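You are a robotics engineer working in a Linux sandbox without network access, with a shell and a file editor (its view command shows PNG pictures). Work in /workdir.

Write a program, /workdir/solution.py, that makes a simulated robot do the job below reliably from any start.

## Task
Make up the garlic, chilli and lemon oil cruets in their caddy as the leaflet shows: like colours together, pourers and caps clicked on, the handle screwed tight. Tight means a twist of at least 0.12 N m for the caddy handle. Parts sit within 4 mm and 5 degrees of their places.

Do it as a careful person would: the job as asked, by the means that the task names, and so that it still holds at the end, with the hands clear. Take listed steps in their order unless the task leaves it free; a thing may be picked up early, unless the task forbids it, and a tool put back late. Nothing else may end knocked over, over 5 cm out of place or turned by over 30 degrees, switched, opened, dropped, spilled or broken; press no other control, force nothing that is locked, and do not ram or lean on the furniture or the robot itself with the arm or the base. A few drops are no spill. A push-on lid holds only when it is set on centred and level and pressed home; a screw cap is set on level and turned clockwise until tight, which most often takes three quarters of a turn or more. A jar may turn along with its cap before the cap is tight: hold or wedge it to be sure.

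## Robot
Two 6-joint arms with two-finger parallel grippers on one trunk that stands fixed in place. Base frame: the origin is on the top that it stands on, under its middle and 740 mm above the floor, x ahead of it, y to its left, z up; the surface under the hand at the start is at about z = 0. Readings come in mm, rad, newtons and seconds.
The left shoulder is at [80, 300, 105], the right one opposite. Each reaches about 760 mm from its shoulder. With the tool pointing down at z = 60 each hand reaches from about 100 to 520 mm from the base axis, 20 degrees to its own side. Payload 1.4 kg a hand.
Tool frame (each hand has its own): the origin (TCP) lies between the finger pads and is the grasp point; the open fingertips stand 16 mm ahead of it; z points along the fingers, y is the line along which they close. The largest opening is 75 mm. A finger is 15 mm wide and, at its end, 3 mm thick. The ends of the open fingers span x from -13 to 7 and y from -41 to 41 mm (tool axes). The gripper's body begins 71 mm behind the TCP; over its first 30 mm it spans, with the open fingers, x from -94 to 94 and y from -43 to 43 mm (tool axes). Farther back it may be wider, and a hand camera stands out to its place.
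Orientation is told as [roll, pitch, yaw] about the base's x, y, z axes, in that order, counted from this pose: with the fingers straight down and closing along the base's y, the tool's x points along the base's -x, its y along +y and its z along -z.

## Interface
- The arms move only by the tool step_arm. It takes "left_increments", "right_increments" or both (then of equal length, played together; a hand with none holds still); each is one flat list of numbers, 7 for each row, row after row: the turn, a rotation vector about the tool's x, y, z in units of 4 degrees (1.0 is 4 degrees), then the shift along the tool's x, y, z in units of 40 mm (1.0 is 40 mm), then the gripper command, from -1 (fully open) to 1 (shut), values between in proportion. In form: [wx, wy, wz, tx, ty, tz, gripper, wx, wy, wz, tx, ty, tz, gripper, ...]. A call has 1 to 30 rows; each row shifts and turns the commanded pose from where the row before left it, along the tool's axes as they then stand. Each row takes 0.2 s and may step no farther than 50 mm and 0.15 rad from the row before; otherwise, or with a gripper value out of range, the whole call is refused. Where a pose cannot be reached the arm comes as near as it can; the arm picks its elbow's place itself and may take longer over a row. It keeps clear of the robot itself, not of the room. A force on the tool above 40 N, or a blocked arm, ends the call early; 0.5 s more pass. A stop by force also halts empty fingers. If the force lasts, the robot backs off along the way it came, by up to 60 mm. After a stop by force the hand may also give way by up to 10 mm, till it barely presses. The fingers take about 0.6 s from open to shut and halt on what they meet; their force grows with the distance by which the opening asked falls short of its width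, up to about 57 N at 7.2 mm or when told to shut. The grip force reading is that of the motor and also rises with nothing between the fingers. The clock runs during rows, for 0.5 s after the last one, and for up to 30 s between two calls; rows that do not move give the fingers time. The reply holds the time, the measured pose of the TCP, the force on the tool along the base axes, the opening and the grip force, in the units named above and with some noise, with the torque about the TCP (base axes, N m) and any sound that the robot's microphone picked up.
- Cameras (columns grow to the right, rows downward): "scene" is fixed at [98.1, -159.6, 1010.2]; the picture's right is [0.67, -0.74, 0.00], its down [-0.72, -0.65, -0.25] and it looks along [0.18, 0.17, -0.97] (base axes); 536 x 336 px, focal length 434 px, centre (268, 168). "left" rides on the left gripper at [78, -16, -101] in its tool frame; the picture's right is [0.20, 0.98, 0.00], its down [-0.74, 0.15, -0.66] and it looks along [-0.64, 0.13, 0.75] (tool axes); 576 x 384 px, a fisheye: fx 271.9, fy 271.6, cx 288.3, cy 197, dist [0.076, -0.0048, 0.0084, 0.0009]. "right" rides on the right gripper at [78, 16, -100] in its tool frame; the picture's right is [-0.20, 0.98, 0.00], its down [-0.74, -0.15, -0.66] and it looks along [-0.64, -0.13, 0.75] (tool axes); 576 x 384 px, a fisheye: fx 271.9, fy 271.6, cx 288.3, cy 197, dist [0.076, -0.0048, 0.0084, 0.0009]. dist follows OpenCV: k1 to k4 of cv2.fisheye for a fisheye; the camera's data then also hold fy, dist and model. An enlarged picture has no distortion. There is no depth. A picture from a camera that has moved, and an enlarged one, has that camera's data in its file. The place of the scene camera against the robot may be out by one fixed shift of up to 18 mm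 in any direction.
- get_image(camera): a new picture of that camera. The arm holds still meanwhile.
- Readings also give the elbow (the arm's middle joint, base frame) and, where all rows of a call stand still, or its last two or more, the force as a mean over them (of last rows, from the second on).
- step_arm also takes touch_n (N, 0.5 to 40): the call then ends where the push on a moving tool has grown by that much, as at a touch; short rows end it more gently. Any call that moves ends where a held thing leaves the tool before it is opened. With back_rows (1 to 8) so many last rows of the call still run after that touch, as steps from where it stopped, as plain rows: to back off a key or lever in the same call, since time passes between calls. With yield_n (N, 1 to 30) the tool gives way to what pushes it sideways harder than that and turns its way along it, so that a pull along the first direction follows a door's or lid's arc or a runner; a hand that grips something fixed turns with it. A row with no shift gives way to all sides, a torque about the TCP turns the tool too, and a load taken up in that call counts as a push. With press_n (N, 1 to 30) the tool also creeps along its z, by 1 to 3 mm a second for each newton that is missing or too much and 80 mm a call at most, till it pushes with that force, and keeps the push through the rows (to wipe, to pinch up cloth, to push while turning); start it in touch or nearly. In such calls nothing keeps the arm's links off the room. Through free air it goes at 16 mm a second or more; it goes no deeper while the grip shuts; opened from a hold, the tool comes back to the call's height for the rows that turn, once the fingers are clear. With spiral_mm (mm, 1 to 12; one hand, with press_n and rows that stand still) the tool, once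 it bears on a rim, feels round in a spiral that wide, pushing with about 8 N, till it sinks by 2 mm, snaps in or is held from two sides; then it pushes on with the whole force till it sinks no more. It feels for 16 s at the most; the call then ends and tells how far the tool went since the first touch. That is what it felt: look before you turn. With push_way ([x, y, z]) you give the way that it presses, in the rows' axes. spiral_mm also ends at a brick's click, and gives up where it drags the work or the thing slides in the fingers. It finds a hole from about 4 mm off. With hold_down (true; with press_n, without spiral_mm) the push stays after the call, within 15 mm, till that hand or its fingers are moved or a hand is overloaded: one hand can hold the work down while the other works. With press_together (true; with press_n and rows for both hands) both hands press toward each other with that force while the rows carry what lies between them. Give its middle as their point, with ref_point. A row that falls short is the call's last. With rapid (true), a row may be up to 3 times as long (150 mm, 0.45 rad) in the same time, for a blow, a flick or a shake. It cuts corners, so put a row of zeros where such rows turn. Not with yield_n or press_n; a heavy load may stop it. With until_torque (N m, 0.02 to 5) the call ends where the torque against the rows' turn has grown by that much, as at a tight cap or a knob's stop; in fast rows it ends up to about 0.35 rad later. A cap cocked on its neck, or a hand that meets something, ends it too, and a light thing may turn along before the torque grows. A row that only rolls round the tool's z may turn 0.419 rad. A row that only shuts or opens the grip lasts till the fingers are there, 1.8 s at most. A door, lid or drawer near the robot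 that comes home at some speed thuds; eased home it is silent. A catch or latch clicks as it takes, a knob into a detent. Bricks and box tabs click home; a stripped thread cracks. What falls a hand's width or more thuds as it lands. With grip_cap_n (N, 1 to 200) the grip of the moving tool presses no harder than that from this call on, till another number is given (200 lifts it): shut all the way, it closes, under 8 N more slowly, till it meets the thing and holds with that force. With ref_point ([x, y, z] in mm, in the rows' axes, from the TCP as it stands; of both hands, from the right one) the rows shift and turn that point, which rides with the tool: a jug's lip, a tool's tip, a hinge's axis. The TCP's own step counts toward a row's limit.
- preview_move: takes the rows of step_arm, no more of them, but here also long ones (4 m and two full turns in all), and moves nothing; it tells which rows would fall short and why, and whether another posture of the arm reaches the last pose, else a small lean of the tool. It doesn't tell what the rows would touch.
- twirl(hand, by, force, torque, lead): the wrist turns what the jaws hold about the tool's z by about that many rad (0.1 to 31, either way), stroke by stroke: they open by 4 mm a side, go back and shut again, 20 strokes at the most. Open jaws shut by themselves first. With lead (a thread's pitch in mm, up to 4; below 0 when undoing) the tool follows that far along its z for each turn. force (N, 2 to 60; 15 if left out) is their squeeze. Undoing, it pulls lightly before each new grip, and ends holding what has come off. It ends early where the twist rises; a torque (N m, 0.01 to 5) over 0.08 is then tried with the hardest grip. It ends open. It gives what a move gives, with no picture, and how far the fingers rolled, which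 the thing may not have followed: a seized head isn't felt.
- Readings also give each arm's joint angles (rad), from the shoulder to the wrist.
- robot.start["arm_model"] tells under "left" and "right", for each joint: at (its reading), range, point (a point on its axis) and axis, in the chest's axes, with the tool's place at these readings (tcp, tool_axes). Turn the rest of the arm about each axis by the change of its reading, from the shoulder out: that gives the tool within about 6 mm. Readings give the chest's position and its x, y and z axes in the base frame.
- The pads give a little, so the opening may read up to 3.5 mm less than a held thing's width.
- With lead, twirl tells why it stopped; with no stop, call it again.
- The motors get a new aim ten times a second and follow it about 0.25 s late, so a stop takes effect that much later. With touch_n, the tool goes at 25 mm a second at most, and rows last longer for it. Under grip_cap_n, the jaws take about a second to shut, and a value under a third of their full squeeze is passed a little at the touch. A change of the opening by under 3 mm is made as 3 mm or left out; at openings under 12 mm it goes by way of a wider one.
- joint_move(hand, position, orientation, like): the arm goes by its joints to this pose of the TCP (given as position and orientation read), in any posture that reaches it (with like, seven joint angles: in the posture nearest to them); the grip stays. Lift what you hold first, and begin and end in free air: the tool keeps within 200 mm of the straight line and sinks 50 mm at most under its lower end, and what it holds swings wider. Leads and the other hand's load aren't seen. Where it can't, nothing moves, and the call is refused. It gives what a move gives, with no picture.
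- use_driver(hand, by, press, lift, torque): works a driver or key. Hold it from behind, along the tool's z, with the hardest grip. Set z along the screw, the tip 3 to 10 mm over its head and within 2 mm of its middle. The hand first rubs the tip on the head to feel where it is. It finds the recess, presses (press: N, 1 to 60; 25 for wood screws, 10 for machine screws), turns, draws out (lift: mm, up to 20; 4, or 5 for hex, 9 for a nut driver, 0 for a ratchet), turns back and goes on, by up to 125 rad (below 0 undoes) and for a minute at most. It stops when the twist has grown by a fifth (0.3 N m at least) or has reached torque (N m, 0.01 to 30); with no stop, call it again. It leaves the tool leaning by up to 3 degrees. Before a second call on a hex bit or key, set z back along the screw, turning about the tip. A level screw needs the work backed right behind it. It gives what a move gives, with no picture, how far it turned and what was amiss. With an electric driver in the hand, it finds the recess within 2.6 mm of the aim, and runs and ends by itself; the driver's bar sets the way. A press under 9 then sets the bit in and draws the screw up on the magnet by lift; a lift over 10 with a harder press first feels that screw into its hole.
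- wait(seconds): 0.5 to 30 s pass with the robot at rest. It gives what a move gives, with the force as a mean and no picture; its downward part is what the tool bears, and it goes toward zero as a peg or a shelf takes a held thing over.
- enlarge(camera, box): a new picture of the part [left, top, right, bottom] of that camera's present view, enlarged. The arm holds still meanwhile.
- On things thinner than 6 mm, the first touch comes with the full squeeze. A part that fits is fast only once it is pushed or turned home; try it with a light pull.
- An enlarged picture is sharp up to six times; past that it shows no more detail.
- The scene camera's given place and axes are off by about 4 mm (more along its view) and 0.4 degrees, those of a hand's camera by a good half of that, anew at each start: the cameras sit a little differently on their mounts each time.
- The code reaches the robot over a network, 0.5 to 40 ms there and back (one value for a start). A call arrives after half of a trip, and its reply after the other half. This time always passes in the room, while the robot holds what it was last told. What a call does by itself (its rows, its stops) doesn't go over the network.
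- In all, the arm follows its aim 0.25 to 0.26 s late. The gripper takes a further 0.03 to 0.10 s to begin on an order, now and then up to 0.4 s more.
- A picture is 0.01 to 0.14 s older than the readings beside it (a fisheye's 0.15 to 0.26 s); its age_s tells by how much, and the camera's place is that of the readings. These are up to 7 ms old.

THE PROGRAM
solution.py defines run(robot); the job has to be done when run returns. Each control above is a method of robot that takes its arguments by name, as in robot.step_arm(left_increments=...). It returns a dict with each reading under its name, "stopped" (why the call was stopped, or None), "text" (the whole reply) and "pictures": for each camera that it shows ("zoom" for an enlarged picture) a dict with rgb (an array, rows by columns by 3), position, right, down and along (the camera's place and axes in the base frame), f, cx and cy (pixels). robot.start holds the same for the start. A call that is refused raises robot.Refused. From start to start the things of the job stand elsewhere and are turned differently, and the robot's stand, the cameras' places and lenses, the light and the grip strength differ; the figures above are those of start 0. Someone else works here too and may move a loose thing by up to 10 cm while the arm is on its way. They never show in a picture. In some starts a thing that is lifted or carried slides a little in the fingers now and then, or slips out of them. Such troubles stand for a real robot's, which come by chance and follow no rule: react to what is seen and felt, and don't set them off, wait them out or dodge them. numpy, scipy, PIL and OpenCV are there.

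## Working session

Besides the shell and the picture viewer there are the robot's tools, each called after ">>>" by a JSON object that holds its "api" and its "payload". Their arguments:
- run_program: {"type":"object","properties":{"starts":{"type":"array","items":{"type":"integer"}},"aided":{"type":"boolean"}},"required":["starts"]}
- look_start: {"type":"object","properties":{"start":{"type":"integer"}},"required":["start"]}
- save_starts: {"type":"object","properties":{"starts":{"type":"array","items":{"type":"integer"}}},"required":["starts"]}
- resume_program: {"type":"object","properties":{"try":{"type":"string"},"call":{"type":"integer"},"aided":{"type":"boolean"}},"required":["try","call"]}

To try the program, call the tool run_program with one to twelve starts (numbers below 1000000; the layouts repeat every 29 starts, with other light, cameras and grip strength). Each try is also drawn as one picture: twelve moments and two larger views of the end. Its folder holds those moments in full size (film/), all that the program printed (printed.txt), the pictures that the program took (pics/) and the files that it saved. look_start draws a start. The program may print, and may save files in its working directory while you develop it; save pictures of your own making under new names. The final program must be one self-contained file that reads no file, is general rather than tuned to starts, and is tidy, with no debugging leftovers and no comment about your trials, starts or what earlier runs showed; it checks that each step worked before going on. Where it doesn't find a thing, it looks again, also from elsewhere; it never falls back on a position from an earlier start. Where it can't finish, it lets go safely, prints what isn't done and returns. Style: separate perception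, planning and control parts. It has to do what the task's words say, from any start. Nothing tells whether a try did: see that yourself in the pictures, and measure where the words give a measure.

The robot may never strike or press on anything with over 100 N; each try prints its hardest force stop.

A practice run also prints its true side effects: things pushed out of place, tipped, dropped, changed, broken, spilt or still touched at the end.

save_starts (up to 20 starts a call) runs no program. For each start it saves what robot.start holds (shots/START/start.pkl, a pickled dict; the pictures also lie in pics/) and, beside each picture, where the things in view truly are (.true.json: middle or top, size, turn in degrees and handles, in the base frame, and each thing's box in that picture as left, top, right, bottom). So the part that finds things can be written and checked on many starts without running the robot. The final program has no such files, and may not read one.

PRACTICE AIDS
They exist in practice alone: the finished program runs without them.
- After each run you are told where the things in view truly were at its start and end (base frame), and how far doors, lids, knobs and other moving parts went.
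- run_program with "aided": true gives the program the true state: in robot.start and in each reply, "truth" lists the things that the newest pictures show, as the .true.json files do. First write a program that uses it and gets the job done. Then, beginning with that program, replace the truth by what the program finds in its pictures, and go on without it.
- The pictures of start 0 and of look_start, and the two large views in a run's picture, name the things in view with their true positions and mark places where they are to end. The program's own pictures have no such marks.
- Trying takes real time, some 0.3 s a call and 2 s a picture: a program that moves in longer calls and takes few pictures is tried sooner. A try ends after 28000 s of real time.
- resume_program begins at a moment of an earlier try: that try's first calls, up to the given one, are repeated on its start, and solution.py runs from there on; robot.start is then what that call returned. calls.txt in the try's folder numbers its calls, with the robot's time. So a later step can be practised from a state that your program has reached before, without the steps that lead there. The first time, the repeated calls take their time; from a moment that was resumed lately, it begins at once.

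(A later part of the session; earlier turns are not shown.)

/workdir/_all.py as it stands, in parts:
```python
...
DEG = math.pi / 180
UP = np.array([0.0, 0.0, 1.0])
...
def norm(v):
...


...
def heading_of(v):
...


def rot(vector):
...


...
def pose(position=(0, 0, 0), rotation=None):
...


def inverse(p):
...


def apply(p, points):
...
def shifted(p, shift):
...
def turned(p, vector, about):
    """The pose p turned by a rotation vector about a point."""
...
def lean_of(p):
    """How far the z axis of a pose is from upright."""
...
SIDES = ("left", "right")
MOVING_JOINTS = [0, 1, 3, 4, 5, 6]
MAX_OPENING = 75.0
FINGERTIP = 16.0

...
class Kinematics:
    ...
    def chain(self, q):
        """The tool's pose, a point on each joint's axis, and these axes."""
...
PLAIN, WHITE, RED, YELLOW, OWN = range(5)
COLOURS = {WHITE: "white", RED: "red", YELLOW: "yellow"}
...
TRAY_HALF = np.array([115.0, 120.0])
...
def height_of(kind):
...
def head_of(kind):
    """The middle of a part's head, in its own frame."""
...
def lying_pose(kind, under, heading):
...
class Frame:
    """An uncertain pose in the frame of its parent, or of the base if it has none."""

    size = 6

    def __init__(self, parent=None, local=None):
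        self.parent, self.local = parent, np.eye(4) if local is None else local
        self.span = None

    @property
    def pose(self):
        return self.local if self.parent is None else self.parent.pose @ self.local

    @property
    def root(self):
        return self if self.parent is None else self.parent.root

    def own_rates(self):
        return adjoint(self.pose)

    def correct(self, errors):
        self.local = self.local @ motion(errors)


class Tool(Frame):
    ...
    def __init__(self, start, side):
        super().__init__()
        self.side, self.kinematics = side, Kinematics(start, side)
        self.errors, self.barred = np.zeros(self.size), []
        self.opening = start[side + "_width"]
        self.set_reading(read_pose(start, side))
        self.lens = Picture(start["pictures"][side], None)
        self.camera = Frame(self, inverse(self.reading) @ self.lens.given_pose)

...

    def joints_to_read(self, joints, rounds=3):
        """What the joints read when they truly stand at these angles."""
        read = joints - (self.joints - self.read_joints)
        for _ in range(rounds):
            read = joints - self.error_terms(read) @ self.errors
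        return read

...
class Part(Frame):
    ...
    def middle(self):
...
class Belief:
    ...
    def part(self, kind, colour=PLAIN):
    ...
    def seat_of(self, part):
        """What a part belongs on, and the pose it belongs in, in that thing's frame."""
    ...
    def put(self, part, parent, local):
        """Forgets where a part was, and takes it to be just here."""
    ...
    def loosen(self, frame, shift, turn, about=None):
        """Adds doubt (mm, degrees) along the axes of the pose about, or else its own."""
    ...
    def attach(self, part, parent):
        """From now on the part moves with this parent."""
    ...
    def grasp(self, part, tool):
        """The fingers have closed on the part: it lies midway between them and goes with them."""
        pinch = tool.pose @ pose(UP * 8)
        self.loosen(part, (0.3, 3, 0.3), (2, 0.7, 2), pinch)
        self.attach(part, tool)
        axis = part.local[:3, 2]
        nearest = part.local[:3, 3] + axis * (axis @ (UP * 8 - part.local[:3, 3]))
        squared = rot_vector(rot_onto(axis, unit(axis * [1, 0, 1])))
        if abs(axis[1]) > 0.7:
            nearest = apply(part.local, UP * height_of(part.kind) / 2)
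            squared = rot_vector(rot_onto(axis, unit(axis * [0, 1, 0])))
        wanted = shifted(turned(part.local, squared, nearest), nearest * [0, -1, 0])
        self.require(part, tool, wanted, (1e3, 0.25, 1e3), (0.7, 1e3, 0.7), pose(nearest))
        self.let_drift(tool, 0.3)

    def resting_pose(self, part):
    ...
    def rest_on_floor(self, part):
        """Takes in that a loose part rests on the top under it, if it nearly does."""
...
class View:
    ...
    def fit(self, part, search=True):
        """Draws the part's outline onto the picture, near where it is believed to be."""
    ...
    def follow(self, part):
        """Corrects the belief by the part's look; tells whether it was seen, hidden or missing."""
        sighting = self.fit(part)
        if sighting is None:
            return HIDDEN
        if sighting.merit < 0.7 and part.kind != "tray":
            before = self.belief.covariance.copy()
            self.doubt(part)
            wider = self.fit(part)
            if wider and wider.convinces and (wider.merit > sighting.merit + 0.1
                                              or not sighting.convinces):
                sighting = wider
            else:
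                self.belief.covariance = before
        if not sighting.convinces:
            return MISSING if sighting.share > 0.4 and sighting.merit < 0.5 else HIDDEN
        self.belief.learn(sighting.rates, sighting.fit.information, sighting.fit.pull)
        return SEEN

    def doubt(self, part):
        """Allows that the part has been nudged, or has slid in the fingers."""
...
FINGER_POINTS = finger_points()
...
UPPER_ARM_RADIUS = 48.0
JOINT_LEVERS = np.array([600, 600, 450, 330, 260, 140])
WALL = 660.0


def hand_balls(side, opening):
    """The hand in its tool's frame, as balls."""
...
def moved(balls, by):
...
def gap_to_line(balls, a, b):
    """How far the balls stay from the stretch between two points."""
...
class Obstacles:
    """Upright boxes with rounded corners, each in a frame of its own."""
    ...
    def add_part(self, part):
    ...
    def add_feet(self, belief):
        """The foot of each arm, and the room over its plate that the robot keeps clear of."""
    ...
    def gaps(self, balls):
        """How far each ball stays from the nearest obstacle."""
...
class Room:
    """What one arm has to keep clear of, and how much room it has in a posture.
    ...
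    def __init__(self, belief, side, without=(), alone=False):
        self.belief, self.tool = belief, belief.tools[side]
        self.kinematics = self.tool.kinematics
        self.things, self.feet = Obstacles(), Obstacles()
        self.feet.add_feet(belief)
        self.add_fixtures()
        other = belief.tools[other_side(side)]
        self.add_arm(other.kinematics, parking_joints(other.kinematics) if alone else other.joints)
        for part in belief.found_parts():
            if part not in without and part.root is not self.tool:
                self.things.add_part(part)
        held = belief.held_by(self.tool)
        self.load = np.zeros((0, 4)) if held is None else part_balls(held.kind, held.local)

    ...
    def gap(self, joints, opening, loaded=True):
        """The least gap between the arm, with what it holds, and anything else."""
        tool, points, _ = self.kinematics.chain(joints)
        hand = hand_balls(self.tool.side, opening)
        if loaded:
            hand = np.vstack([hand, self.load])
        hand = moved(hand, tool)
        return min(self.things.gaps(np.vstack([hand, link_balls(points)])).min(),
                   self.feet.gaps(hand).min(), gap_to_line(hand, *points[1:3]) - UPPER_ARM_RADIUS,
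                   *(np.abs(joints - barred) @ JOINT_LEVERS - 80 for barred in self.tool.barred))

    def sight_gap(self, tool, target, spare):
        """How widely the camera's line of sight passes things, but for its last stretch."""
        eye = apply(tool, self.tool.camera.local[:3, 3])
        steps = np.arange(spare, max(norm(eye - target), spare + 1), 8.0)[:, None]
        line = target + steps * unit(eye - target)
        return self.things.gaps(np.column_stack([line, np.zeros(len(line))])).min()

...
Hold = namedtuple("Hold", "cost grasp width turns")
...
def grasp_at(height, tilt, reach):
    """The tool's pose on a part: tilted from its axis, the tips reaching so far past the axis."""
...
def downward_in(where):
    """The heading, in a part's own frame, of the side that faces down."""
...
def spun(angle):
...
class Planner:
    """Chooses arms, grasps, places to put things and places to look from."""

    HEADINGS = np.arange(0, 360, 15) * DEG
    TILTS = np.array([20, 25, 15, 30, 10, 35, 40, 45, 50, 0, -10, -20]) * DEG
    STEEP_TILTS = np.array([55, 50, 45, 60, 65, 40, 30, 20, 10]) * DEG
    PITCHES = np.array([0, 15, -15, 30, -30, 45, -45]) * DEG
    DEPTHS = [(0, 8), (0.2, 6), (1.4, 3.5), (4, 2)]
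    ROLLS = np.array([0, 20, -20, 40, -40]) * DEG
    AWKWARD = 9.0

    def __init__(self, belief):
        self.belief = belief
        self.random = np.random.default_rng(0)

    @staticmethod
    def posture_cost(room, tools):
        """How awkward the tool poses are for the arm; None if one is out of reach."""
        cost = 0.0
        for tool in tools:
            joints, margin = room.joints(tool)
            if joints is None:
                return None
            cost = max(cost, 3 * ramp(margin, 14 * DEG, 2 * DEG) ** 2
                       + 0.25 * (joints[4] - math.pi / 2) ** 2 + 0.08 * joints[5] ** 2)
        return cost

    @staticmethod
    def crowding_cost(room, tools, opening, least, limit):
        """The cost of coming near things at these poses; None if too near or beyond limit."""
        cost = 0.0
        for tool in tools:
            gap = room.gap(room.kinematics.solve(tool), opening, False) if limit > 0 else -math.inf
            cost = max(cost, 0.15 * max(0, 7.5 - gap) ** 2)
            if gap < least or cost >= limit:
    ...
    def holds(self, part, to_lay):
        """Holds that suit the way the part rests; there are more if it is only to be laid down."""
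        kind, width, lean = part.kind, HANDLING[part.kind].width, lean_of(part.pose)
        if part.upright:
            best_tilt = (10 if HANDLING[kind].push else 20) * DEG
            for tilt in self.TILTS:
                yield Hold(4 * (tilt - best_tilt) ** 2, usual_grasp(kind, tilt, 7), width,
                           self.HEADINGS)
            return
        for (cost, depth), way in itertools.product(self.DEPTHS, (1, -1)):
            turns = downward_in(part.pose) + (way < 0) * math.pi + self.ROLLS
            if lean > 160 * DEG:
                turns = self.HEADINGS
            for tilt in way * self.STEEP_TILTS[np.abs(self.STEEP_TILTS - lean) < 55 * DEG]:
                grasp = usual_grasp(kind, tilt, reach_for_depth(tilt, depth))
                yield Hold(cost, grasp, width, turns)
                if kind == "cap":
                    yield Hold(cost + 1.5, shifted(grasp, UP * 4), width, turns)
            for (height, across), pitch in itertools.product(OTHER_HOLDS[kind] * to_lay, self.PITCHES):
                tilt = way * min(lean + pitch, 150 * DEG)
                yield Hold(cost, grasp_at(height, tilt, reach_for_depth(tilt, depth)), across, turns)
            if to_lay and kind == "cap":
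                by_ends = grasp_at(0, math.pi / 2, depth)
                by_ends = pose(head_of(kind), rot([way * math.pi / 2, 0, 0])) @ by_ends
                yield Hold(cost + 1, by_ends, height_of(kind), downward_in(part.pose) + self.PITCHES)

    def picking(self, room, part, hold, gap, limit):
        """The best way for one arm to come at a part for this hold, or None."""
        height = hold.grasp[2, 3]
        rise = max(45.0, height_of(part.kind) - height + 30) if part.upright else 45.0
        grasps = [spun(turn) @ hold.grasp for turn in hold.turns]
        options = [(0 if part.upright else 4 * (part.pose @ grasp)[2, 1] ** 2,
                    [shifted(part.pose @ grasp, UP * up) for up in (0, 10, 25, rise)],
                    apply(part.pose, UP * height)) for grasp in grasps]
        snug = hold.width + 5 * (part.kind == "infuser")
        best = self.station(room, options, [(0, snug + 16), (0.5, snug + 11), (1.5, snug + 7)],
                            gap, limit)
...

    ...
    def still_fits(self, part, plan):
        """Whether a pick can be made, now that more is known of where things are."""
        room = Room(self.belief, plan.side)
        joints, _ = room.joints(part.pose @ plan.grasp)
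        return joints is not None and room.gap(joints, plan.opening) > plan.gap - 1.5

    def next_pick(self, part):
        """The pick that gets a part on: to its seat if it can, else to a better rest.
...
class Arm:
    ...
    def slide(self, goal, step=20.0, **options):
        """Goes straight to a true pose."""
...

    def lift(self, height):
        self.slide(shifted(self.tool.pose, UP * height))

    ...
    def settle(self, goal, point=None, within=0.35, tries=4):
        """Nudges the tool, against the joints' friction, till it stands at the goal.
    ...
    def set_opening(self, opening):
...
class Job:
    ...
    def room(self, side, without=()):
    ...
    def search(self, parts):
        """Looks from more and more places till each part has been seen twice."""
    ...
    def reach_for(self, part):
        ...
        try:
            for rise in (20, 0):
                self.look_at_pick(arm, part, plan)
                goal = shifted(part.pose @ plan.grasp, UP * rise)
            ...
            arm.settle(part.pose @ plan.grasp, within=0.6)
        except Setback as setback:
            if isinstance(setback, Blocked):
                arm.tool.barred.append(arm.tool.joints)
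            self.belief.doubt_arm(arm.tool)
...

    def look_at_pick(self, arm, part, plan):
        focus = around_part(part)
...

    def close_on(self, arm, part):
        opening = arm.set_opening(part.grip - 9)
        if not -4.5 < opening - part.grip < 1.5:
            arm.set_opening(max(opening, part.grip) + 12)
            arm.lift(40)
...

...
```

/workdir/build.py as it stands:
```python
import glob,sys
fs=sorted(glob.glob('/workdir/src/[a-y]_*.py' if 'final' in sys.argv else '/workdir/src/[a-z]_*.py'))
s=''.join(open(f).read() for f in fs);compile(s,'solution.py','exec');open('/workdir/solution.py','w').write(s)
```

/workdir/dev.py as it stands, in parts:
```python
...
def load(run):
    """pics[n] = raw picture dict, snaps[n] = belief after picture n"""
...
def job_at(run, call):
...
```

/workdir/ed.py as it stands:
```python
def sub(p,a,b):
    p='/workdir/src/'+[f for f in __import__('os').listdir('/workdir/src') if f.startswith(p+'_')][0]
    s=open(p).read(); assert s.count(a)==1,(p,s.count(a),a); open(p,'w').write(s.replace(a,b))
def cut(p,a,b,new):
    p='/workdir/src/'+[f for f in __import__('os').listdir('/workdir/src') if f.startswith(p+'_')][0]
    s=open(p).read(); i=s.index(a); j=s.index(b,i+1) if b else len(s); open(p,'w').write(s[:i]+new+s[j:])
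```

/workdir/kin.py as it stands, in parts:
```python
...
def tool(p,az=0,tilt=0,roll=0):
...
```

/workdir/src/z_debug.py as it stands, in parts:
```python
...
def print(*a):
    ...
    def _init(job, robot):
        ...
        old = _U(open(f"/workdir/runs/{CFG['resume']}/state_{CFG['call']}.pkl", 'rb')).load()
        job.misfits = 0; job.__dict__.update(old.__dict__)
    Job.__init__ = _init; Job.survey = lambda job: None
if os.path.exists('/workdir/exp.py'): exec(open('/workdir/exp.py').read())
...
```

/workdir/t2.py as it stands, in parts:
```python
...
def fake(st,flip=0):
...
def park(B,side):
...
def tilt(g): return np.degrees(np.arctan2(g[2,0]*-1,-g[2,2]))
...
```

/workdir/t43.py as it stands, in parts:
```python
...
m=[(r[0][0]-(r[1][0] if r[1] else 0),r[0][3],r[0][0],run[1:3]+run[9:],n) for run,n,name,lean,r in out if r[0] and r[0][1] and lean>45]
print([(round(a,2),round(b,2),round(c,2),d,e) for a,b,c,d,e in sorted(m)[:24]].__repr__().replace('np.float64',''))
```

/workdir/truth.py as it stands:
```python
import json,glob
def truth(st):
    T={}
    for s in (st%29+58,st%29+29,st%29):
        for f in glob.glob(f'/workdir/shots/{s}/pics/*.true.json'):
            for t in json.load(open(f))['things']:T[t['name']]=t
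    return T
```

```bash
cd /workdir && cat > /tmp/e.py <<'E'
from ed import *
# tray may be nudged
sub('d','''        if sighting.merit < 0.7 and part.kind != "tray":
            before = self.belief.covariance.copy()
            self.doubt(part)
            wider = self.fit(part)
            if wider and wider.convinces and (wider.merit > sighting.merit + 0.1
                                              or not sighting.convinces):
''','''        if sighting.merit < 0.7:
            before = self.belief.covariance.copy()
            self.doubt(part)
            wider = self.fit(part)
            if (wider and (wider.is_plain if part.kind == "tray" else wider.convinces)
                    and (wider.merit > sighting.merit + 0.1 or not sighting.convinces)):
''')
sub('d','''    @property
    def identifies(self):''','''    @property
    def is_plain(self):
        """Whether it would do for a thing that shows only a few straight edges."""
        return self.merit > 0.85 and self.share > 0.55

    @property
    def identifies(self):''')
# rim between finger and part
sub('e','''        self.things, self.feet = Obstacles(), Obstacles()
        self.feet.add_feet(belief)
''','''        self.things, self.feet, self.rim = Obstacles(), Obstacles(), Obstacles()
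        self.feet.add_feet(belief)
        self.rim.add_part(belief.tray)
''')
sub('e','''    def sight_gap(self''','''    def pinches_rim(self, tool, width):
        """Whether the fingers would meet the tray's rim as they close to this width."""
        tips = FINGER_POINTS[FINGER_POINTS[:, 2] > 0]
        swept = [(tips + [0, width / 2 + out, 0, 0]) * [1, way, 1, 1]
                 for out in (0, 2.5, 5) for way in (1, -1)]
        return self.rim.gaps(moved(np.vstack(swept), tool)).min() < 0.5

    def sight_gap(self''')
sub('e','''        grasps = [spun(turn) @ hold.grasp for turn in hold.turns]
''','''        grasps = [spun(turn) @ hold.grasp for turn in hold.turns]
        grasps = [grasp for grasp in grasps if not room.pinches_rim(part.pose @ grasp, hold.width)]
''')
sub('e','''        room = Room(self.belief, plan.side)
        joints, _ = room.joints(part.pose @ plan.grasp)
        return joints is not None and room.gap(joints, plan.opening) > plan.gap - 1.5
''','''        room, tool = Room(self.belief, plan.side), part.pose @ plan.grasp
        joints, _ = room.joints(tool)
        return (joints is not None and room.gap(joints, plan.opening) > plan.gap - 1.5
                and not room.pinches_rim(shifted(tool, UP), plan.width))
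''')
sub('f','''    def lift(self, height):''','''    def descend(self, goal):
        """Comes down gently to a true pose; tells how far above it a touch ended that."""
        try:
            self.slide(goal, touch_n=12)
        except Blocked:
            short = self.tool.pose[2, 3] - goal[2, 3]
            if short > 4:
                raise
            return max(0.0, short)
        return 0.0

    def lift(self, height):''')
cut('g','''        try:
            for rise in (20, 0):''','''        except Setback as setback:
            if isinstance''','''        try:
            arm.slide(self.line_up(arm, part, plan, 20))
            arm.settle(shifted(part.pose @ plan.grasp, UP * 20), within=2.0)
            short = arm.descend(self.line_up(arm, part, plan, 0))
            arm.settle(shifted(part.pose @ plan.grasp, UP * short), within=0.6)
            self.look_at_pick(arm, part, plan)
            arm.settle(shifted(part.pose @ plan.grasp, UP * short), within=0.6)
''')
sub('g','''    def look_at_pick(self''','''    def line_up(self, arm, part, plan, rise):
        """Looks, and brings the hand right over its grasp; gives the pose so high above that."""
        self.look_at_pick(arm, part, plan)
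        goal = shifted(part.pose @ plan.grasp, UP * rise)
        arm.settle(shifted(goal, UP * (arm.tool.pose[2, 3] - goal[2, 3])), within=2.0)
        return goal

    def look_at_pick(self''')
sub('g','''        if not -4.5 < opening - part.grip < 1.5:
''','''        if not -4.5 < opening - part.grip < 0.5:
            arm.tool.barred.append(arm.tool.joints)
''')
E
python3 /tmp/e.py; cat t2.py; python3 build.py; cat > t49.py <<'E'
from dev import *
import re
run=sys.argv[1]
print(sorted(int(re.search(r'_(\d+)\.pkl',f)[1]) for f in glob.glob(f'runs/{run}/state_*.pkl')))
for call in map(int,sys.argv[2:]):
    J=job_at(run,call);p=J.belief.part('cap',YELLOW);J.belief.rest_on_floor(p);t=time.time();r=J.planner.next_pick(p)
    print(call,'%.0fs'%(time.time()-t),p.middle,r and (r.side,'cost %.1f tilt %.0f open %.0f'%(r.cost,np.arctan2(-r.grasp[2,0],-r.grasp[2,2])/DEG,r.opening),r.gap,r.width,r.rests and lean_of(r.rests[0].pose)/DEG))
E
python3 t49.py 030_start212 413 421
```

```text
from dev import *
def fake(st,flip=0):
    S=pickle.load(open(f'shots/{st}/start.pkl','rb'));B=Belief(S);T=truth(st)
    for p in B.parts.values():
        n=TN.get(p.name)
        if n not in T or p.kind=='tray': continue
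        t=T[n];c=np.array(t['centre'])
        if p.kind=='caddy':W=pose(c*[1,1,0],rot(UP*(t['yaw']+90)*DEG))
        elif t['tilt']>45:W=lying_pose('cap',c*[1,1,0]+UP*(4 if c[2]>10 else 0),(t['yaw']+flip)*DEG)
        else:W=pose([*c[:2],4])
        B.put(p,None,W);p.known=p.found=True
    B.place_trays()
    return B
def park(B,side):
    t=B.tools[side];t.set_reading(t.kinematics.chain(parking_joints(t.kinematics))[0])
def tilt(g): return np.degrees(np.arctan2(g[2,0]*-1,-g[2,2]))
if __name__=='__main__':
  for st in eval(sys.argv[1]):
    B=fake(st,float(sys.argv[2]) if len(sys.argv)>2 else 0);PL=Planner(B);out=[];t0=time.time()
    for s in SIDES:park(B,s)
    for k in('cruet','infuser','pourer','cap','handle'):
        for c in (COLOURS if k!='handle' else [PLAIN]):
          p=B.part(k,c);sup,loc=B.seat_of(p)
          if len(sys.argv)>3 and p.upright: B.put(p,sup,loc);continue
          for n in range(4):
            pk=PL.next_pick(p)
            if pk is None: out.append(p.name+' NONE');break
            t=B.tools[pk.side];room=Room(B,pk.side);q=room.joints(shifted(p.pose@pk.grasp,UP*pk.rise))[0];pa=room.path(q,pk.opening)
            t.set_reading(shifted(p.pose@pk.grasp,UP*30));B.put(p,t,inverse(pk.grasp));room=Room(B,pk.side)
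            pl=PL.placing(room,p,pk.grasp,pk.width,pk.rests);q=room.joints(pl.way[-1])[0];pb=room.path(q,HANDLING[k].width)
            s='%s%s:%s%.0f/%.0f%s%s'%(p.name[0],k[:2],pk.side[0],tilt(pk.grasp),pk.cost,'X' if pa is None else '','Y' if pb is None else '')
            if k=='handle': s+=' str%s'%np.degrees(PL.stroke(Room(B,pk.side,[p]),pl.way[0],B.caddy.middle)).round()
            park(B,pk.side)
            if pk.rests is None: out.append(s);break
            e=pl.way[0]@inverse(pk.grasp);out.append(s+'>%s l%.0f'%(e[:2,3].round(),np.degrees(lean_of(e))))
            B.put(p,None,pose([*e[:2,3],B.floor_heights(e[None,:3,3])[0]]) if lean_of(e)<.5 else e)
          B.put(p,sup,loc)
    print(st,'%.0fs'%(time.time()-t0),' '.join(out),flush=True)
[16, 28, 44, 56, 73, 85, 106, 125, 154, 165, 185, 197, 218, 228, 256, 281, 307, 323, 348, 359, 379, 393, 413, 421, 448, 467, 485, 504, 517, 538, 556, 558, 567, 585, 599, 615, 637, 660, 680, 692, 729]
413 35s [ 188.4  -185.69    8.09] ('right', 'cost 5.2 tilt 90 open 38', 3.0, 22, 90.0)
421 40s [ 188.26 -185.92    8.05] ('right', 'cost 11.7 tilt 60 open 27', 0, 16, 0.0)
```

```bash
cd /workdir && grep -H "PLAN yellow cap" runs/028*/log.txt runs/030_start2{05,10,17,26,07}/log.txt | grep -v 118 | sed -E "s/runs.|.log.txt:PLAN yellow cap|'//g" | cut -c1-110; cat >> t49.py <<'E'
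    if r:
        room=Room(J.belief,r.side);tool=p.pose@r.grasp;tips=FINGER_POINTS[FINGER_POINTS[:,2]>0]
        for out in(0,2.5,5,7.5): print(out,[room.rim.gaps(moved((tips+[0,r.width/2+out,0,0])*[1,w,1,1],tool)).min().round(1) for w in(1,-1)],end=' ')
        print('y axis',tool[:3,1],'tip z',moved(tips,tool)[:,2].min())
E
python3 t49.py 030_start212 421 | tail -2 | sed 's/np.float64//g'
```

```text
028_start130 (right, cost 1.7 tilt -105 open 32, gap, 3.0, w, 16, (8, lean 90))
028_start130 (right, cost 1.8 tilt 50 open 32, gap, 3.0, w, 16, (4, lean 0))
028_start130 (right, cost 1.8 tilt 50 open 32, gap, 3.0, w, 16, (4, lean 0))
028_start130 (right, cost 1.8 tilt 50 open 32, gap, 3.0, w, 16, (4, lean 0))
028_start130 (right, cost 1.8 tilt 50 open 32, gap, 3.0, w, 16, (4, lean 0))
028_start130 (right, cost 1.8 tilt 50 open 32, gap, 3.0, w, 16, (4, lean 0))
028_start130 (left, cost 0.2 tilt 20 open 32, gap, 3.0, w, 16, None)
028_start141 (right, cost 9.1 tilt 90 open 33, gap, 3.0, w, 22, (8, lean 90))
028_start141 (right, cost 2.6 tilt -40 open 32, gap, 3.0, w, 16, (4, lean 0))
028_start141 (left, cost 0.4 tilt 25 open 32, gap, 3.0, w, 16, None)
030_start205 (right, cost 11.5 tilt -65 open 32, gap, 3.0, w, 16, (8, lean 90))
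030_start205 (left, cost 2.9 tilt -45 open 32, gap, 3.0, w, 16, (4, lean 0))
030_start205 (right, cost 2.8 tilt 55 open 32, gap, 3.0, w, 16, (4, lean 0))
030_start205 (left, cost 0.2 tilt 20 open 32, gap, 3.0, w, 16, None)
030_start210 (right, cost 7.1 tilt 135 open 32, gap, 3.0, w, 16, (8, lean 90))
030_start210 (right, cost 3.1 tilt 55 open 32, gap, 3.0, w, 16, (4, lean 0))
030_start210 (left, cost 0.2 tilt 20 open 32, gap, 3.0, w, 16, None)
030_start217 (right, cost 2.0 tilt -90 open 32, gap, 3.0, w, 16, (8, lean 90))
030_start217 (right, cost 3.3 tilt -40 open 32, gap, 3.0, w, 16, (4, lean 0))
030_start226 (right, cost 3.4 tilt -105 open 32, gap, 3.0, w, 16, (8, lean 90))
030_start226 (left, cost 4.0 tilt -45 open 32, gap, 3.0, w, 16, (4, lean 0))
030_start226 (right, cost 0.6 tilt 45 open 32, gap, 3.0, w, 16, (4, lean 0))
030_start226 (right, cost 3.7 tilt 55 open 32, gap, 3.0, w, 16, (4, lean 0))
030_start226 (right, cost 0.4 tilt 25 open 32, gap, 3.0, w, 16, None)
030_start207 (left, cost 3.1 tilt -45 open 32, gap, 3.0, w, 16, (4, lean 0))
030_start207 (left, cost 0.2 tilt 20 open 32, gap, 3.0, w, 16, None)
421 39s [ 188.26 -185.92    8.05] ('right', 'cost 11.7 tilt 60 open 27', 0, 16, 0.0)
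0 [(21.6), (3.8)] 2.5 [(24.0), (1.5)] 5 [(26.3), (1.1)] 7.5 [(28.6), (1.0)] y axis [-0.94 -0.09 -0.34] tip z 4.486903082960676
```

```bash
cd /workdir && cat > /tmp/e.py <<'E'
from ed import *
sub('e','tool)).min() < 0.5','tool)).min() < 1.5')
sub('e','shifted(tool, UP), plan.width','shifted(tool, 1.5 * UP), plan.width')
sub('e','''JOINT_LEVERS = np.array([600, 600, 450, 330, 260, 140])
''','')
sub('a','''MAX_OPENING = 75.0
''','''JOINT_LEVERS = np.array([600, 600, 450, 330, 260, 140])
MAX_OPENING = 75.0
''')
sub('e','''*(np.abs(joints - barred) @ JOINT_LEVERS - 80 for barred in self.tool.barred))''','''self.tool.gap_to(joints, self.tool.barred))''')
sub('c','''        self.errors, self.barred = np.zeros(self.size), []
''','''        self.errors, self.suspect, self.barred = np.zeros(self.size), [], []
''')
sub('c','''    def joints_to_read(self''','''    @staticmethod
    def gap_to(joints, postures):
        """About how far, in mm, a posture stays from the neighbourhood of each of these."""
        return min((np.abs(joints - each) @ JOINT_LEVERS - 80 for each in postures),
                   default=math.inf)

    def note_failure(self):
        """A posture in which a pick has failed is suspect at first, and barred the next time."""
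        again = self.gap_to(self.joints, self.suspect) < 0
        (self.barred if again else self.suspect).append(self.joints)

    def joints_to_read(self''')
sub('g','''            if isinstance(setback, Blocked):
                arm.tool.barred.append(arm.tool.joints)''','''            if isinstance(setback, Blocked):
                arm.tool.note_failure()''')
sub('g','''            arm.tool.barred.append(arm.tool.joints)
            arm.set_opening(max''','''            arm.tool.note_failure()
            arm.set_opening(max''')
sub('z','''job.misfits = 0; job.__dict__.update(old.__dict__)''','''job.misfits = 0; job.__dict__.update(old.__dict__)
        for t in job.belief.tools.values(): t.__dict__.setdefault('suspect', [])''')
E
python3 /tmp/e.py; python3 build.py; python3 t2.py "range(29)" 0 x 2>&1 | cut -c1-150
```

```text
0 6s yca:r55/2>[290. -85.] l6 yca:l20/0
1 5s yca:r55/2>[290. -85.] l6 yca:l20/0
2 51s yca:r-90/3>[ 240. -174.] l90 yca:r50/3>[340.  45.] l6 yca:l20/0
3 46s yca:l135/3>[ 290. -124.] l90 yca:r55/3>[290. -85.] l6 yca:l20/0
4 43s yca:l135/5>[ 290. -124.] l90 yca:r55/3>[290. -85.] l6 yca:l20/0
5 46s yca:l135/9>[ 296. -175.] l90 yca:r-40/3>[ 290. -185.] l6 yca:l25/0
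6 5s yca:r55/2>[290. -85.] l6 yca:l25/0
7 35s yca:r90/8>[ 290. -246.] l90 yca:r55/2>[ 320. -145.] l6 yca:l20/0
8 6s yca:l-45/4>[270. -95.] l11 yca:l20/0
9 50s yca:r-75/5>[ 301. -135.] l90 yca:l55/3>[290. -85.] l6 yca:l20/0
10 7s yca:r-45/4>[260. -95.] l6 yca:l20/0
11 5s yca:r55/3>[290. -85.] l6 yca:l20/0
12 7s yca:l60/3>[290. -73.] l11 yca:l25/0
13 5s yca:r65/6>[290. -85.] l16 yca:l20/0
14 50s yca:l120/3>[ 240. -174.] l90 yca:r55/2>[270. -95.] l6 yca:l20/0
15 6s yca:r55/3>[290. -89.] l6 yca:l20/0
16 6s yca:r55/2>[210. -45.] l6 yca:l25/0
17 6s yca:r55/3>[290. -90.] l6 yca:l20/0
18 0s 
19 5s yca:r65/6>[290. -81.] l16 yca:l20/0
20 7s yca:r55/2>[290. -87.] l6 yca:l30/1
21 4s yca:r55/8>[290. -85.] l6 yca:l20/0
22 39s yca:r-45/11>[ 250. -479.] l6 yca:r25/0
23 50s yca:l135/3>[ 240. -174.] l90 yca:r50/3>[340.  45.] l6 yca:l20/0
24 7s yca:r-40/3>[ 290. -135.] l6 yca:l20/0
25 45s yellow cap NONE
26 7s yca:r-50/4>[ 240. -185.] l11 yca:l20/0
27 5s yca:r60/4>[280. -98.] l11 yca:l20/0
28 6s yca:r55/3>[340.  15.] l6 yca:r20/0
```

```bash
cd /workdir && cat > t50.py <<'E'
from t2 import *
for st in range(29):
    B=fake(st);p=B.part('cap',YELLOW);loc=inverse(B.tray.pose)@p.pose;m=apply(loc,UP*11)
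    print(st,'at',p.middle.round(),'in tray',(TRAY_HALF-np.abs(m[:2])).round(),np.sign(m[:2]),'head %.0f'%(heading_of(p.pose[:3,2])/DEG),'tray %.0f'%(heading_of(B.tray.pose[:3,0])/DEG),'lean %.0f'%truth(st)['yellow spout cap']['tilt'])
E
python3 t50.py; ls shots/25 shots/25/pics
```

```text
0 at [ 279. -241.    8.] in tray [ 74. -16.] [-1. -1.] head -93 tray 0 lean 90
1 at [ 248. -149.   12.] in tray [43. 76.] [-1. -1.] head -61 tray 0 lean 90
2 at [ 173. -227.   12.] in tray [18. 48.] [-1. -1.] head 168 tray 0 lean 90
3 at [ 223. -180.   12.] in tray [18. 45.] [-1. -1.] head -144 tray 0 lean 90
4 at [ 235. -206.   12.] in tray [30. 19.] [-1. -1.] head -35 tray 0 lean 90
5 at [ 222. -247.   12.] in tray [17. 28.] [-1. -1.] head -114 tray 0 lean 90
6 at [ 270. -263.    8.] in tray [ 65. -38.] [-1. -1.] head -102 tray 0 lean 90
7 at [ 222. -279.   12.] in tray [17. 46.] [-1. -1.] head 113 tray 0 lean 90
8 at [ 220. -312.    8.] in tray [ 65. -37.] [-1. -1.] head 90 tray 0 lean 90
9 at [ 193. -184.    8.] in tray [-12.  41.] [-1. -1.] head -175 tray 0 lean 90
10 at [ 246. -255.   12.] in tray [41. 20.] [-1. -1.] head -93 tray 0 lean 90
11 at [ 237. -144.   12.] in tray [32. 81.] [-1. -1.] head -52 tray 0 lean 90
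12 at [ 265. -137.   12.] in tray [62. 87.] [-1. -1.] head 51 tray 2 lean 90
13 at [ 253. -194.   12.] in tray [48. 31.] [-1. -1.] head 35 tray 0 lean 90
14 at [ 179. -194.   12.] in tray [24. 81.] [-1. -1.] head -115 tray 0 lean 90
15 at [ 254. -161.   12.] in tray [55. 76.] [-1. -1.] head -94 tray -1 lean 90
16 at [ 198. -241.    8.] in tray [ 43. -16.] [-1. -1.] head -92 tray 0 lean 90
17 at [ 258. -215.   12.] in tray [55. 15.] [-1. -1.] head 99 tray 0 lean 90
18 at [ 246. -275.   15.] in tray [41. 50.] [-1. -1.] head 0 tray 0 lean 0
19 at [ 259. -183.   12.] in tray [57. 37.] [-1. -1.] head 19 tray -1 lean 90
20 at [ 237. -157.   12.] in tray [34. 83.] [-1. -1.] head -83 tray 2 lean 90
21 at [ 218. -183.   12.] in tray [13. 42.] [-1. -1.] head -42 tray 0 lean 90
22 at [ 219. -520.   12.] in tray [18. 18.] [-1. -1.] head 165 tray -0 lean 90
23 at [ 185. -243.   12.] in tray [30. 32.] [-1. -1.] head -120 tray 0 lean 90
24 at [ 225. -138.   12.] in tray [20. 87.] [-1. -1.] head -174 tray 0 lean 90
25 at [ 142. -241.    8.] in tray [-13.  34.] [-1. -1.] head -16 tray 0 lean 90
26 at [ 199. -359.    8.] in tray [ 44. -34.] [-1. -1.] head 85 tray 0 lean 90
27 at [ 215. -199.   12.] in tray [16. 40.] [-1. -1.] head -13 tray 1 lean 90
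28 at [ 201. -355.   12.] in tray [46. 20.] [-1. -1.] head 88 tray 0 lean 90
shots/25:
pics
start.pkl

shots/25/pics:
000_left.json
000_left.png
000_left.true.json
000_right.json
000_right.png
000_right.true.json
000_scene.json
000_scene.png
000_scene.true.json
```

```bash
cd /workdir && python3 - <<'E'
import cv2,json,numpy as np
ims=[]
for st in (25,54,9,38,22,51):
    T=json.load(open(f'shots/{st}/pics/000_scene.true.json')); T=T if isinstance(T,list) else T.get('things',T)
    t=[t for t in T if t.get('name')=='yellow spout cap']
    im=cv2.imread(f'shots/{st}/pics/000_scene.png')
    if not t: ims.append(np.zeros((300,300,3),np.uint8)); continue
    b=t[0]['box']; c=np.array([(b[0]+b[2])/2,(b[1]+b[3])/2]); print(st,t[0]['centre'],t[0]['yaw'])
    M=np.array([[1,0,25-c[0]],[0,1,25-c[1]]])*6.
    ims.append(cv2.warpAffine(im,M,(300,300),flags=cv2.INTER_CUBIC))
cv2.imwrite('m.png',np.vstack([np.hstack(ims[::2]),np.hstack(ims[1::2])]))
E
cat > t51.py <<'E'
from t2 import *
st=int(sys.argv[1])
for h in eval(sys.argv[2]):
    B=fake(st);PL=Planner(B)
    for s in SIDES:park(B,s)
    for k in('cruet','infuser','pourer','cap'):
        for c in COLOURS:
            p=B.part(k,c)
            if p.upright: B.put(p,*B.seat_of(p))
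    p=B.part('cap',YELLOW);B.put(p,None,lying_pose('cap',p.middle-UP*8,h*DEG));t=time.time();r=PL.next_pick(p)
    print(st,h,'%.0fs'%(time.time()-t),r and (r.side,'cost %.1f tilt %.0f open %.0f'%(r.cost,tilt(r.grasp),r.opening),r.gap,r.width,r.rests and round(lean_of(r.rests[0].pose)/DEG)),flush=True)
E
python3 t51.py 25 "(90,-90,75)" & python3 t51.py 25 "(105,-75,-105)"; wait
```

```text
25 [142.0, -241.0, 7.0] -16.0
54 [142.0, -241.0, 7.0] -16.0
9 [193.0, -184.0, 7.0] -175.0
38 [193.0, -184.0, 7.0] -175.0
22 [219.0, -520.0, 11.0] 165.0
25 105 43s None
25 90 46s ('right', 'cost 6.6 tilt 90 open 38', 0, 22, 90)
25 -75 48s None
25 -90 50s ('right', 'cost 6.4 tilt 90 open 38', 0, 22, 90)
25 -105 45s None
25 75 44s NoneTraceback (most recent call last):
  File "<stdin>", line 8, in <module>
KeyError: 'box'
```

View /workdir/m.png

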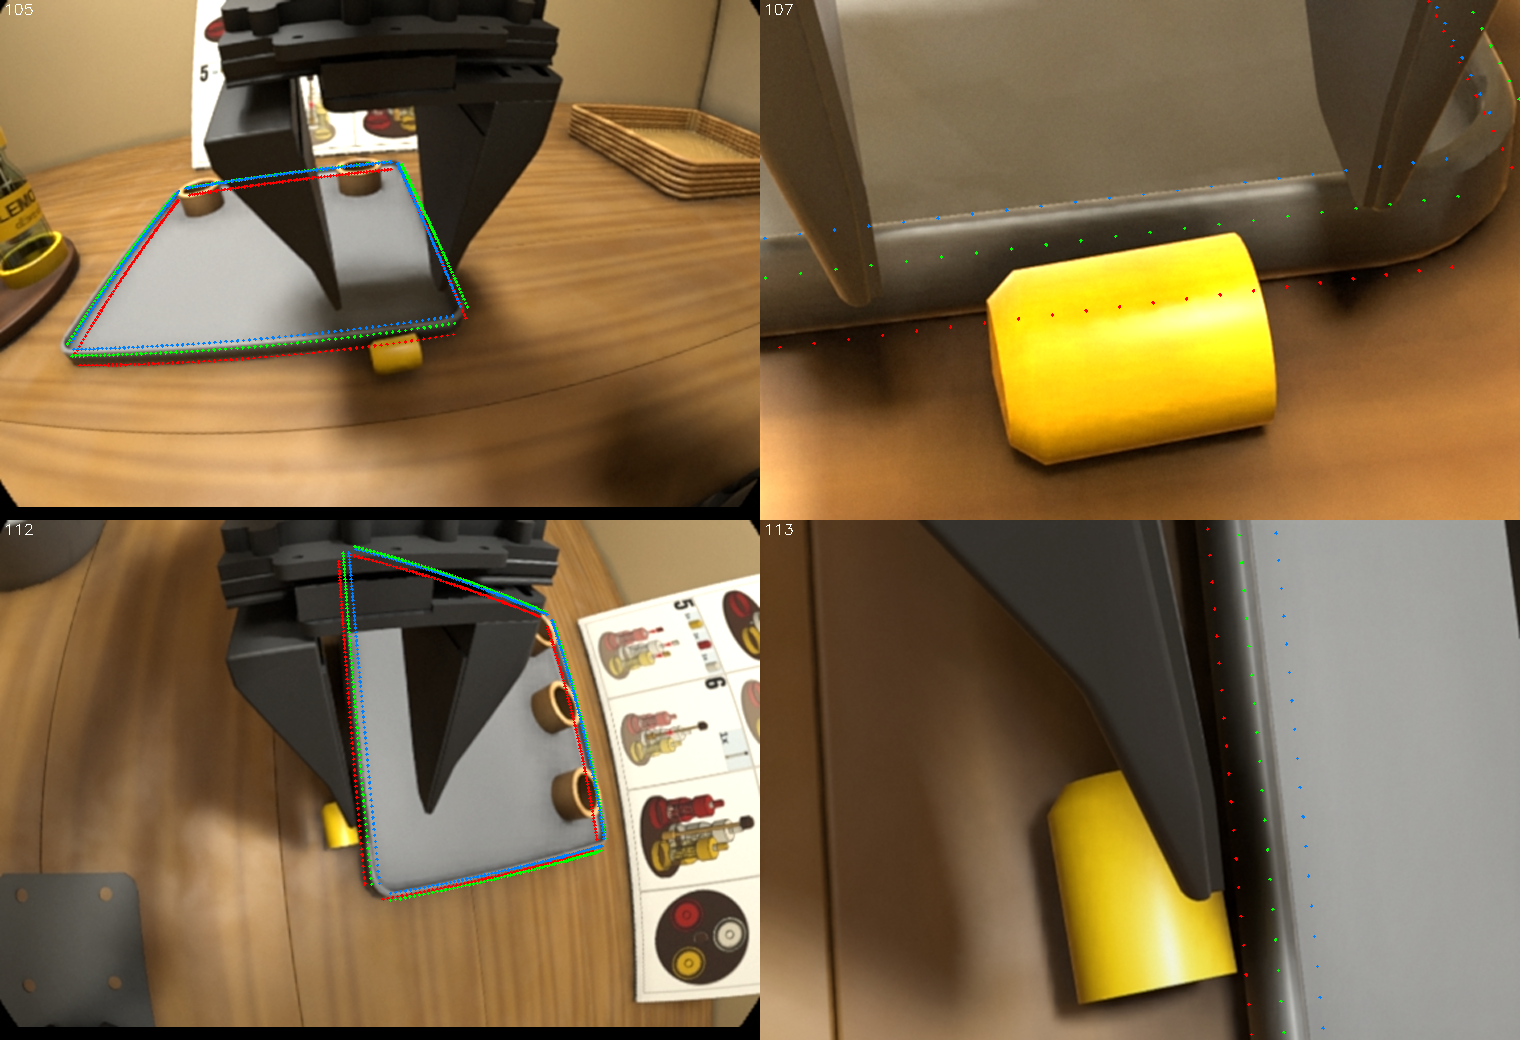

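```bash
cd /workdir && python3 - <<'E'
import cv2,json,numpy as np
ims=[]
for st in (25,54,9,22):
    T=json.load(open(f'shots/{st}/pics/000_scene.true.json')); T=T if isinstance(T,list) else T.get('things',T)
    t=[t for t in T if t.get('name')=='yellow spout cap']
    im=cv2.imread(f'shots/{st}/pics/000_scene.png')
    if not t: ims.append(np.zeros((400,400,3),np.uint8)); continue
    print(t[0]); b=[v for k,v in t[0].items() if 'box' in k or 'px' in k or 'pix' in k]
    if not b: ims.append(np.zeros((400,400,3),np.uint8)); continue
    b=b[0]; c=np.array([(b[0]+b[2])/2,(b[1]+b[3])/2])
    M=np.array([[1,0,50-c[0]],[0,1,50-c[1]]])*4.
    ims.append(cv2.warpAffine(im,M,(400,400),flags=cv2.INTER_CUBIC))
cv2.imwrite('m.png',np.hstack(ims))
E
```

```text
{'name': 'yellow spout cap', 'centre': [142.0, -241.0, 7.0], 'size': [16.0, 16.0, 22.0], 'yaw': -16.0, 'tilt': 90, 'foot_top_z': [-3.0, 18.0], 'box': [351, 167, 361, 175]}
{'name': 'yellow spout cap', 'centre': [142.0, -241.0, 7.0], 'size': [16.0, 16.0, 22.0], 'yaw': -16.0, 'tilt': 90, 'foot_top_z': [-3.0, 18.0], 'box': [343, 146, 352, 154]}
{'name': 'yellow spout cap', 'centre': [193.0, -184.0, 7.0], 'size': [16.0, 16.0, 22.0], 'yaw': -175.0, 'tilt': 90, 'foot_top_z': [-3.0, 18.0], 'box': [345, 237, 356, 246]}
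{'name': 'yellow spout cap', 'centre': [219.0, -520.0, 11.0], 'size': [16.0, 16.0, 22.0], 'yaw': 165.0, 'tilt': 90, 'foot_top_z': [1.0, 22.0], 'box': [366, 150, 376, 159]}
```

View /workdir/m.png

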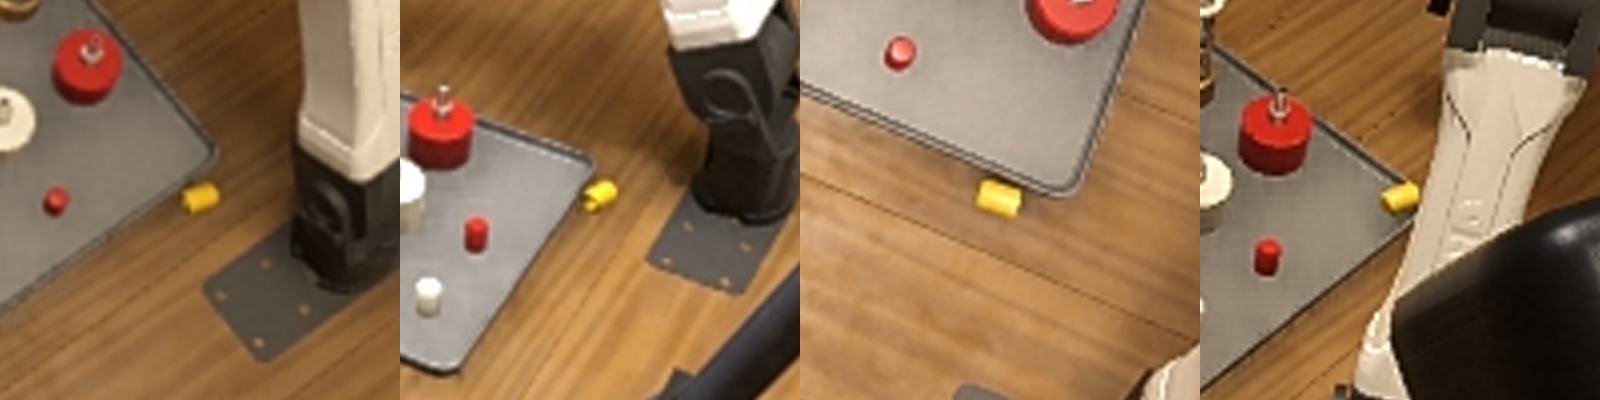

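```bash
cd /workdir && cat > t52.py <<'E'
from t2 import *
st,h=int(sys.argv[1]),float(sys.argv[2])
B=fake(st);PL=Planner(B)
for s in SIDES:park(B,s)
for k in('cruet','infuser','pourer','cap'):
    for c in COLOURS:
        p=B.part(k,c)
        if p.upright: B.put(p,*B.seat_of(p))
p=B.part('cap',YELLOW);B.put(p,None,lying_pose('cap',p.middle-UP*8,h*DEG))
room=Room(B,'right',alone=True);rows=[]
for way,depth,pitch,skew,roll,off in itertools.product((1,-1),(3.5,2,0),range(-50,51,10),(-16,-8,0,8,16),(-10,0,10),(-3,0,3)):
    g=pose(head_of('cap'),rot([way*np.pi/2,0,0]))@grasp_at(0,np.pi/2,depth)
    T=p.pose@spun(downward_in(p.pose)+pitch*DEG)@g; T=turned(T,UP*skew*DEG,p.middle); T=turned(T,T[:3,0]*roll*DEG,p.middle); T=shifted(T,T[:3,0]*off)
    q,m=room.joints(T)
    if q is None: continue
    tool,points,_=room.kinematics.chain(q);hand=moved(hand_balls('right',36),tool)
    gs=(room.rim.gaps(hand).min(),room.things.gaps(hand).min(),room.feet.gaps(hand).min(),gap_to_line(hand,*points[1:3])-UPPER_ARM_RADIUS)
    rows.append((min(gs),way,depth,pitch,skew,roll,off,*gs,m/DEG,*np.degrees(q)))
rows.sort(key=lambda r:-r[0]);print(len(rows));np.set_printoptions(precision=1);print(np.array(rows[:12]));print(np.array([r for r in rows if r[4]==0 and r[5]==0 and r[6]==0][:6]))
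E
python3 t52.py 25 74
```

```text
2134
[[  3.7   1.    0.   20.   16.    0.    3.    3.7   3.7   7.5   4.5  24.4  18.   -4.1 139.6  63.6  83.9  16.9]
 [  2.5   1.    2.    0.   16.   10.    0.    2.5   2.5  15.1   4.8  27.5  35.8 -20.5 145.9  60.5  98.1  36.3]
 [  2.5   1.    0.    0.   16.   10.    0.    2.5   2.5  15.2   4.8  27.   36.  -20.7 145.6  61.   98.1  36.4]
 [  2.5   1.    0.   30.    8.   10.    3.    2.5   2.5  26.1  28.3  19.5  19.2   9.6 133.1  68.5  85.9  23.4]
 [  2.4   1.    3.5  20.   16.    0.    0.    2.4   2.4   8.2   4.4  25.6  17.8  -3.2 139.9  62.4  84.   16.8]
 [  2.4   1.    3.5  10.    8.    0.    3.    2.4   2.4   7.6   6.6  27.9  18.  -17.  145.9  60.1  85.6  25.6]
 [  2.4   1.    0.   10.    8.   10.    3.    2.4   2.4  23.1  11.9  24.8  27.3 -11.2 141.9  63.2  92.5  34.7]
 [  2.4   1.    3.5  30.   16.    0.    0.    2.4   2.4  23.2   8.9  22.1  15.8   8.3 134.9  65.9  82.2  13.8]
 [  2.4   1.    2.   30.   16.    0.    0.    2.4   2.4  23.7   9.2  21.8  15.7   8.2 134.6  66.2  82.2  13.7]
 [  2.4   1.    0.   10.   16.   10.    3.    2.4   2.4  19.8  17.6  25.1  30.7 -10.9 141.6  62.9  93.6  30.3]
 [  2.4   1.    0.   10.   16.   10.    0.    2.4   2.4  20.3  19.7  25.4  30.2 -10.2 141.2  62.6  93.7  29.8]
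 [  2.3   1.    0.   10.    8.    0.    3.    2.3   2.3   7.8   6.6  27.   17.9 -17.3 145.2  61.   85.7  25.5]]
[[  1.2   1.    0.   10.    0.    0.    0.    1.2   1.2  12.6   1.8  27.2  14.1 -17.9 145.8  60.8  85.   29.8]
 [  1.    1.    0.   20.    0.    0.    0.    1.    1.   20.4  16.3  25.3   9.6  -6.1 141.6  62.7  81.5  24.3]
 [  0.3   1.    2.   10.    0.    0.    0.    0.3   0.3  12.2   1.9  27.7  14.2 -17.8 146.2  60.3  85.   29.8]
 [  0.3   1.    2.   20.    0.    0.    0.    0.3   0.3  20.3  16.   25.8   9.7  -6.  142.   62.2  81.5  24.4]
 [  0.1   1.    3.5  10.    0.    0.    0.    0.1   0.1  12.    1.9  28.2  14.3 -17.6 146.4  59.8  85.   29.9]
 [ -0.    1.    2.   30.    0.    0.    0.   -0.   -0.   24.2  19.5  23.    6.7   5.5 137.5  65.   78.9  19.9]]
```

```bash
cd /workdir && cat > /tmp/e.py <<'E'
from ed import *
cut('e','''            if to_lay and kind == "cap":
                by_ends''','''    def picking(self''','''        if to_lay and kind == "cap":
            yield from self.holds_by_ends(part)

    def holds_by_ends(self, part):
        """Holds of a lying cap by its ends; some are askew or off its axis, to keep off a rim."""
        for skew, off, (cost, depth), way in itertools.product(
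                self.SKEWS, (0, 3.5, -3.5), self.DEPTHS, (1, -1)):
            grasp = (pose(head_of(part.kind), rot([way * math.pi / 2, 0, 0]))
                     @ grasp_at(0, math.pi / 2, depth) @ pose([off, 0, 0], rot(UP * skew)))
            width = height_of(part.kind) + 10 * abs(skew)
            yield Hold(1 + cost + 5 * abs(skew) + 0.2 * abs(off), grasp, width,
                       downward_in(part.pose) + self.PITCHES)

''')
sub('e','''    AWKWARD = 9.0
''','''    SKEWS = np.array([0, 8, -8, 16, -16]) * DEG
    AWKWARD = 9.0
''')
sub('c','''        pinch = tool.pose @ pose(UP * 8)
        self.loosen(part, (0.3, 3, 0.3), (2, 0.7, 2), pinch)
        self.attach(part, tool)
''','''        self.attach(part, tool)
''')
sub('c','''        wanted = shifted(turned(part.local, squared, nearest), nearest * [0, -1, 0])
''','''        wanted = shifted(turned(part.local, squared, nearest), nearest * [0, -1, 0])
        turn = max(2, norm(squared) / DEG)
        self.loosen(part, (0.3, 3, 0.3), (turn, 0.7, turn), tool.pose @ pose(UP * 8))
''')
E
python3 /tmp/e.py; python3 t51.py 25 "(74,-106)" & python3 t51.py 9 "(95,-85)"; wait;  python3 t2.py "range(0,29,2)" 90 x > /tmp/a 2>&1 & python3 t2.py "range(1,29,2)" -90 x >/tmp/b 2>&1; wait; sort -n /tmp/a /tmp/b | cut -c1-150
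```

```text
9 95 38s ('right', 'cost 5.5 tilt 90 open 38', 3.0, np.float64(22.0), 90)
25 74 43s ('right', 'cost 8.3 tilt 90 open 39', 0, np.float64(23.396263401595462), 90)
9 -85 36s ('right', 'cost 5.4 tilt 90 open 38', 3.0, np.float64(22.0), 90)
25 -106 41s ('right', 'cost 8.1 tilt -90 open 39', 0, np.float64(23.396263401595462), 90)
Still running in the background as job /tmp/bash_jobs.1000/be4308bc7757 (pid 9135).
```

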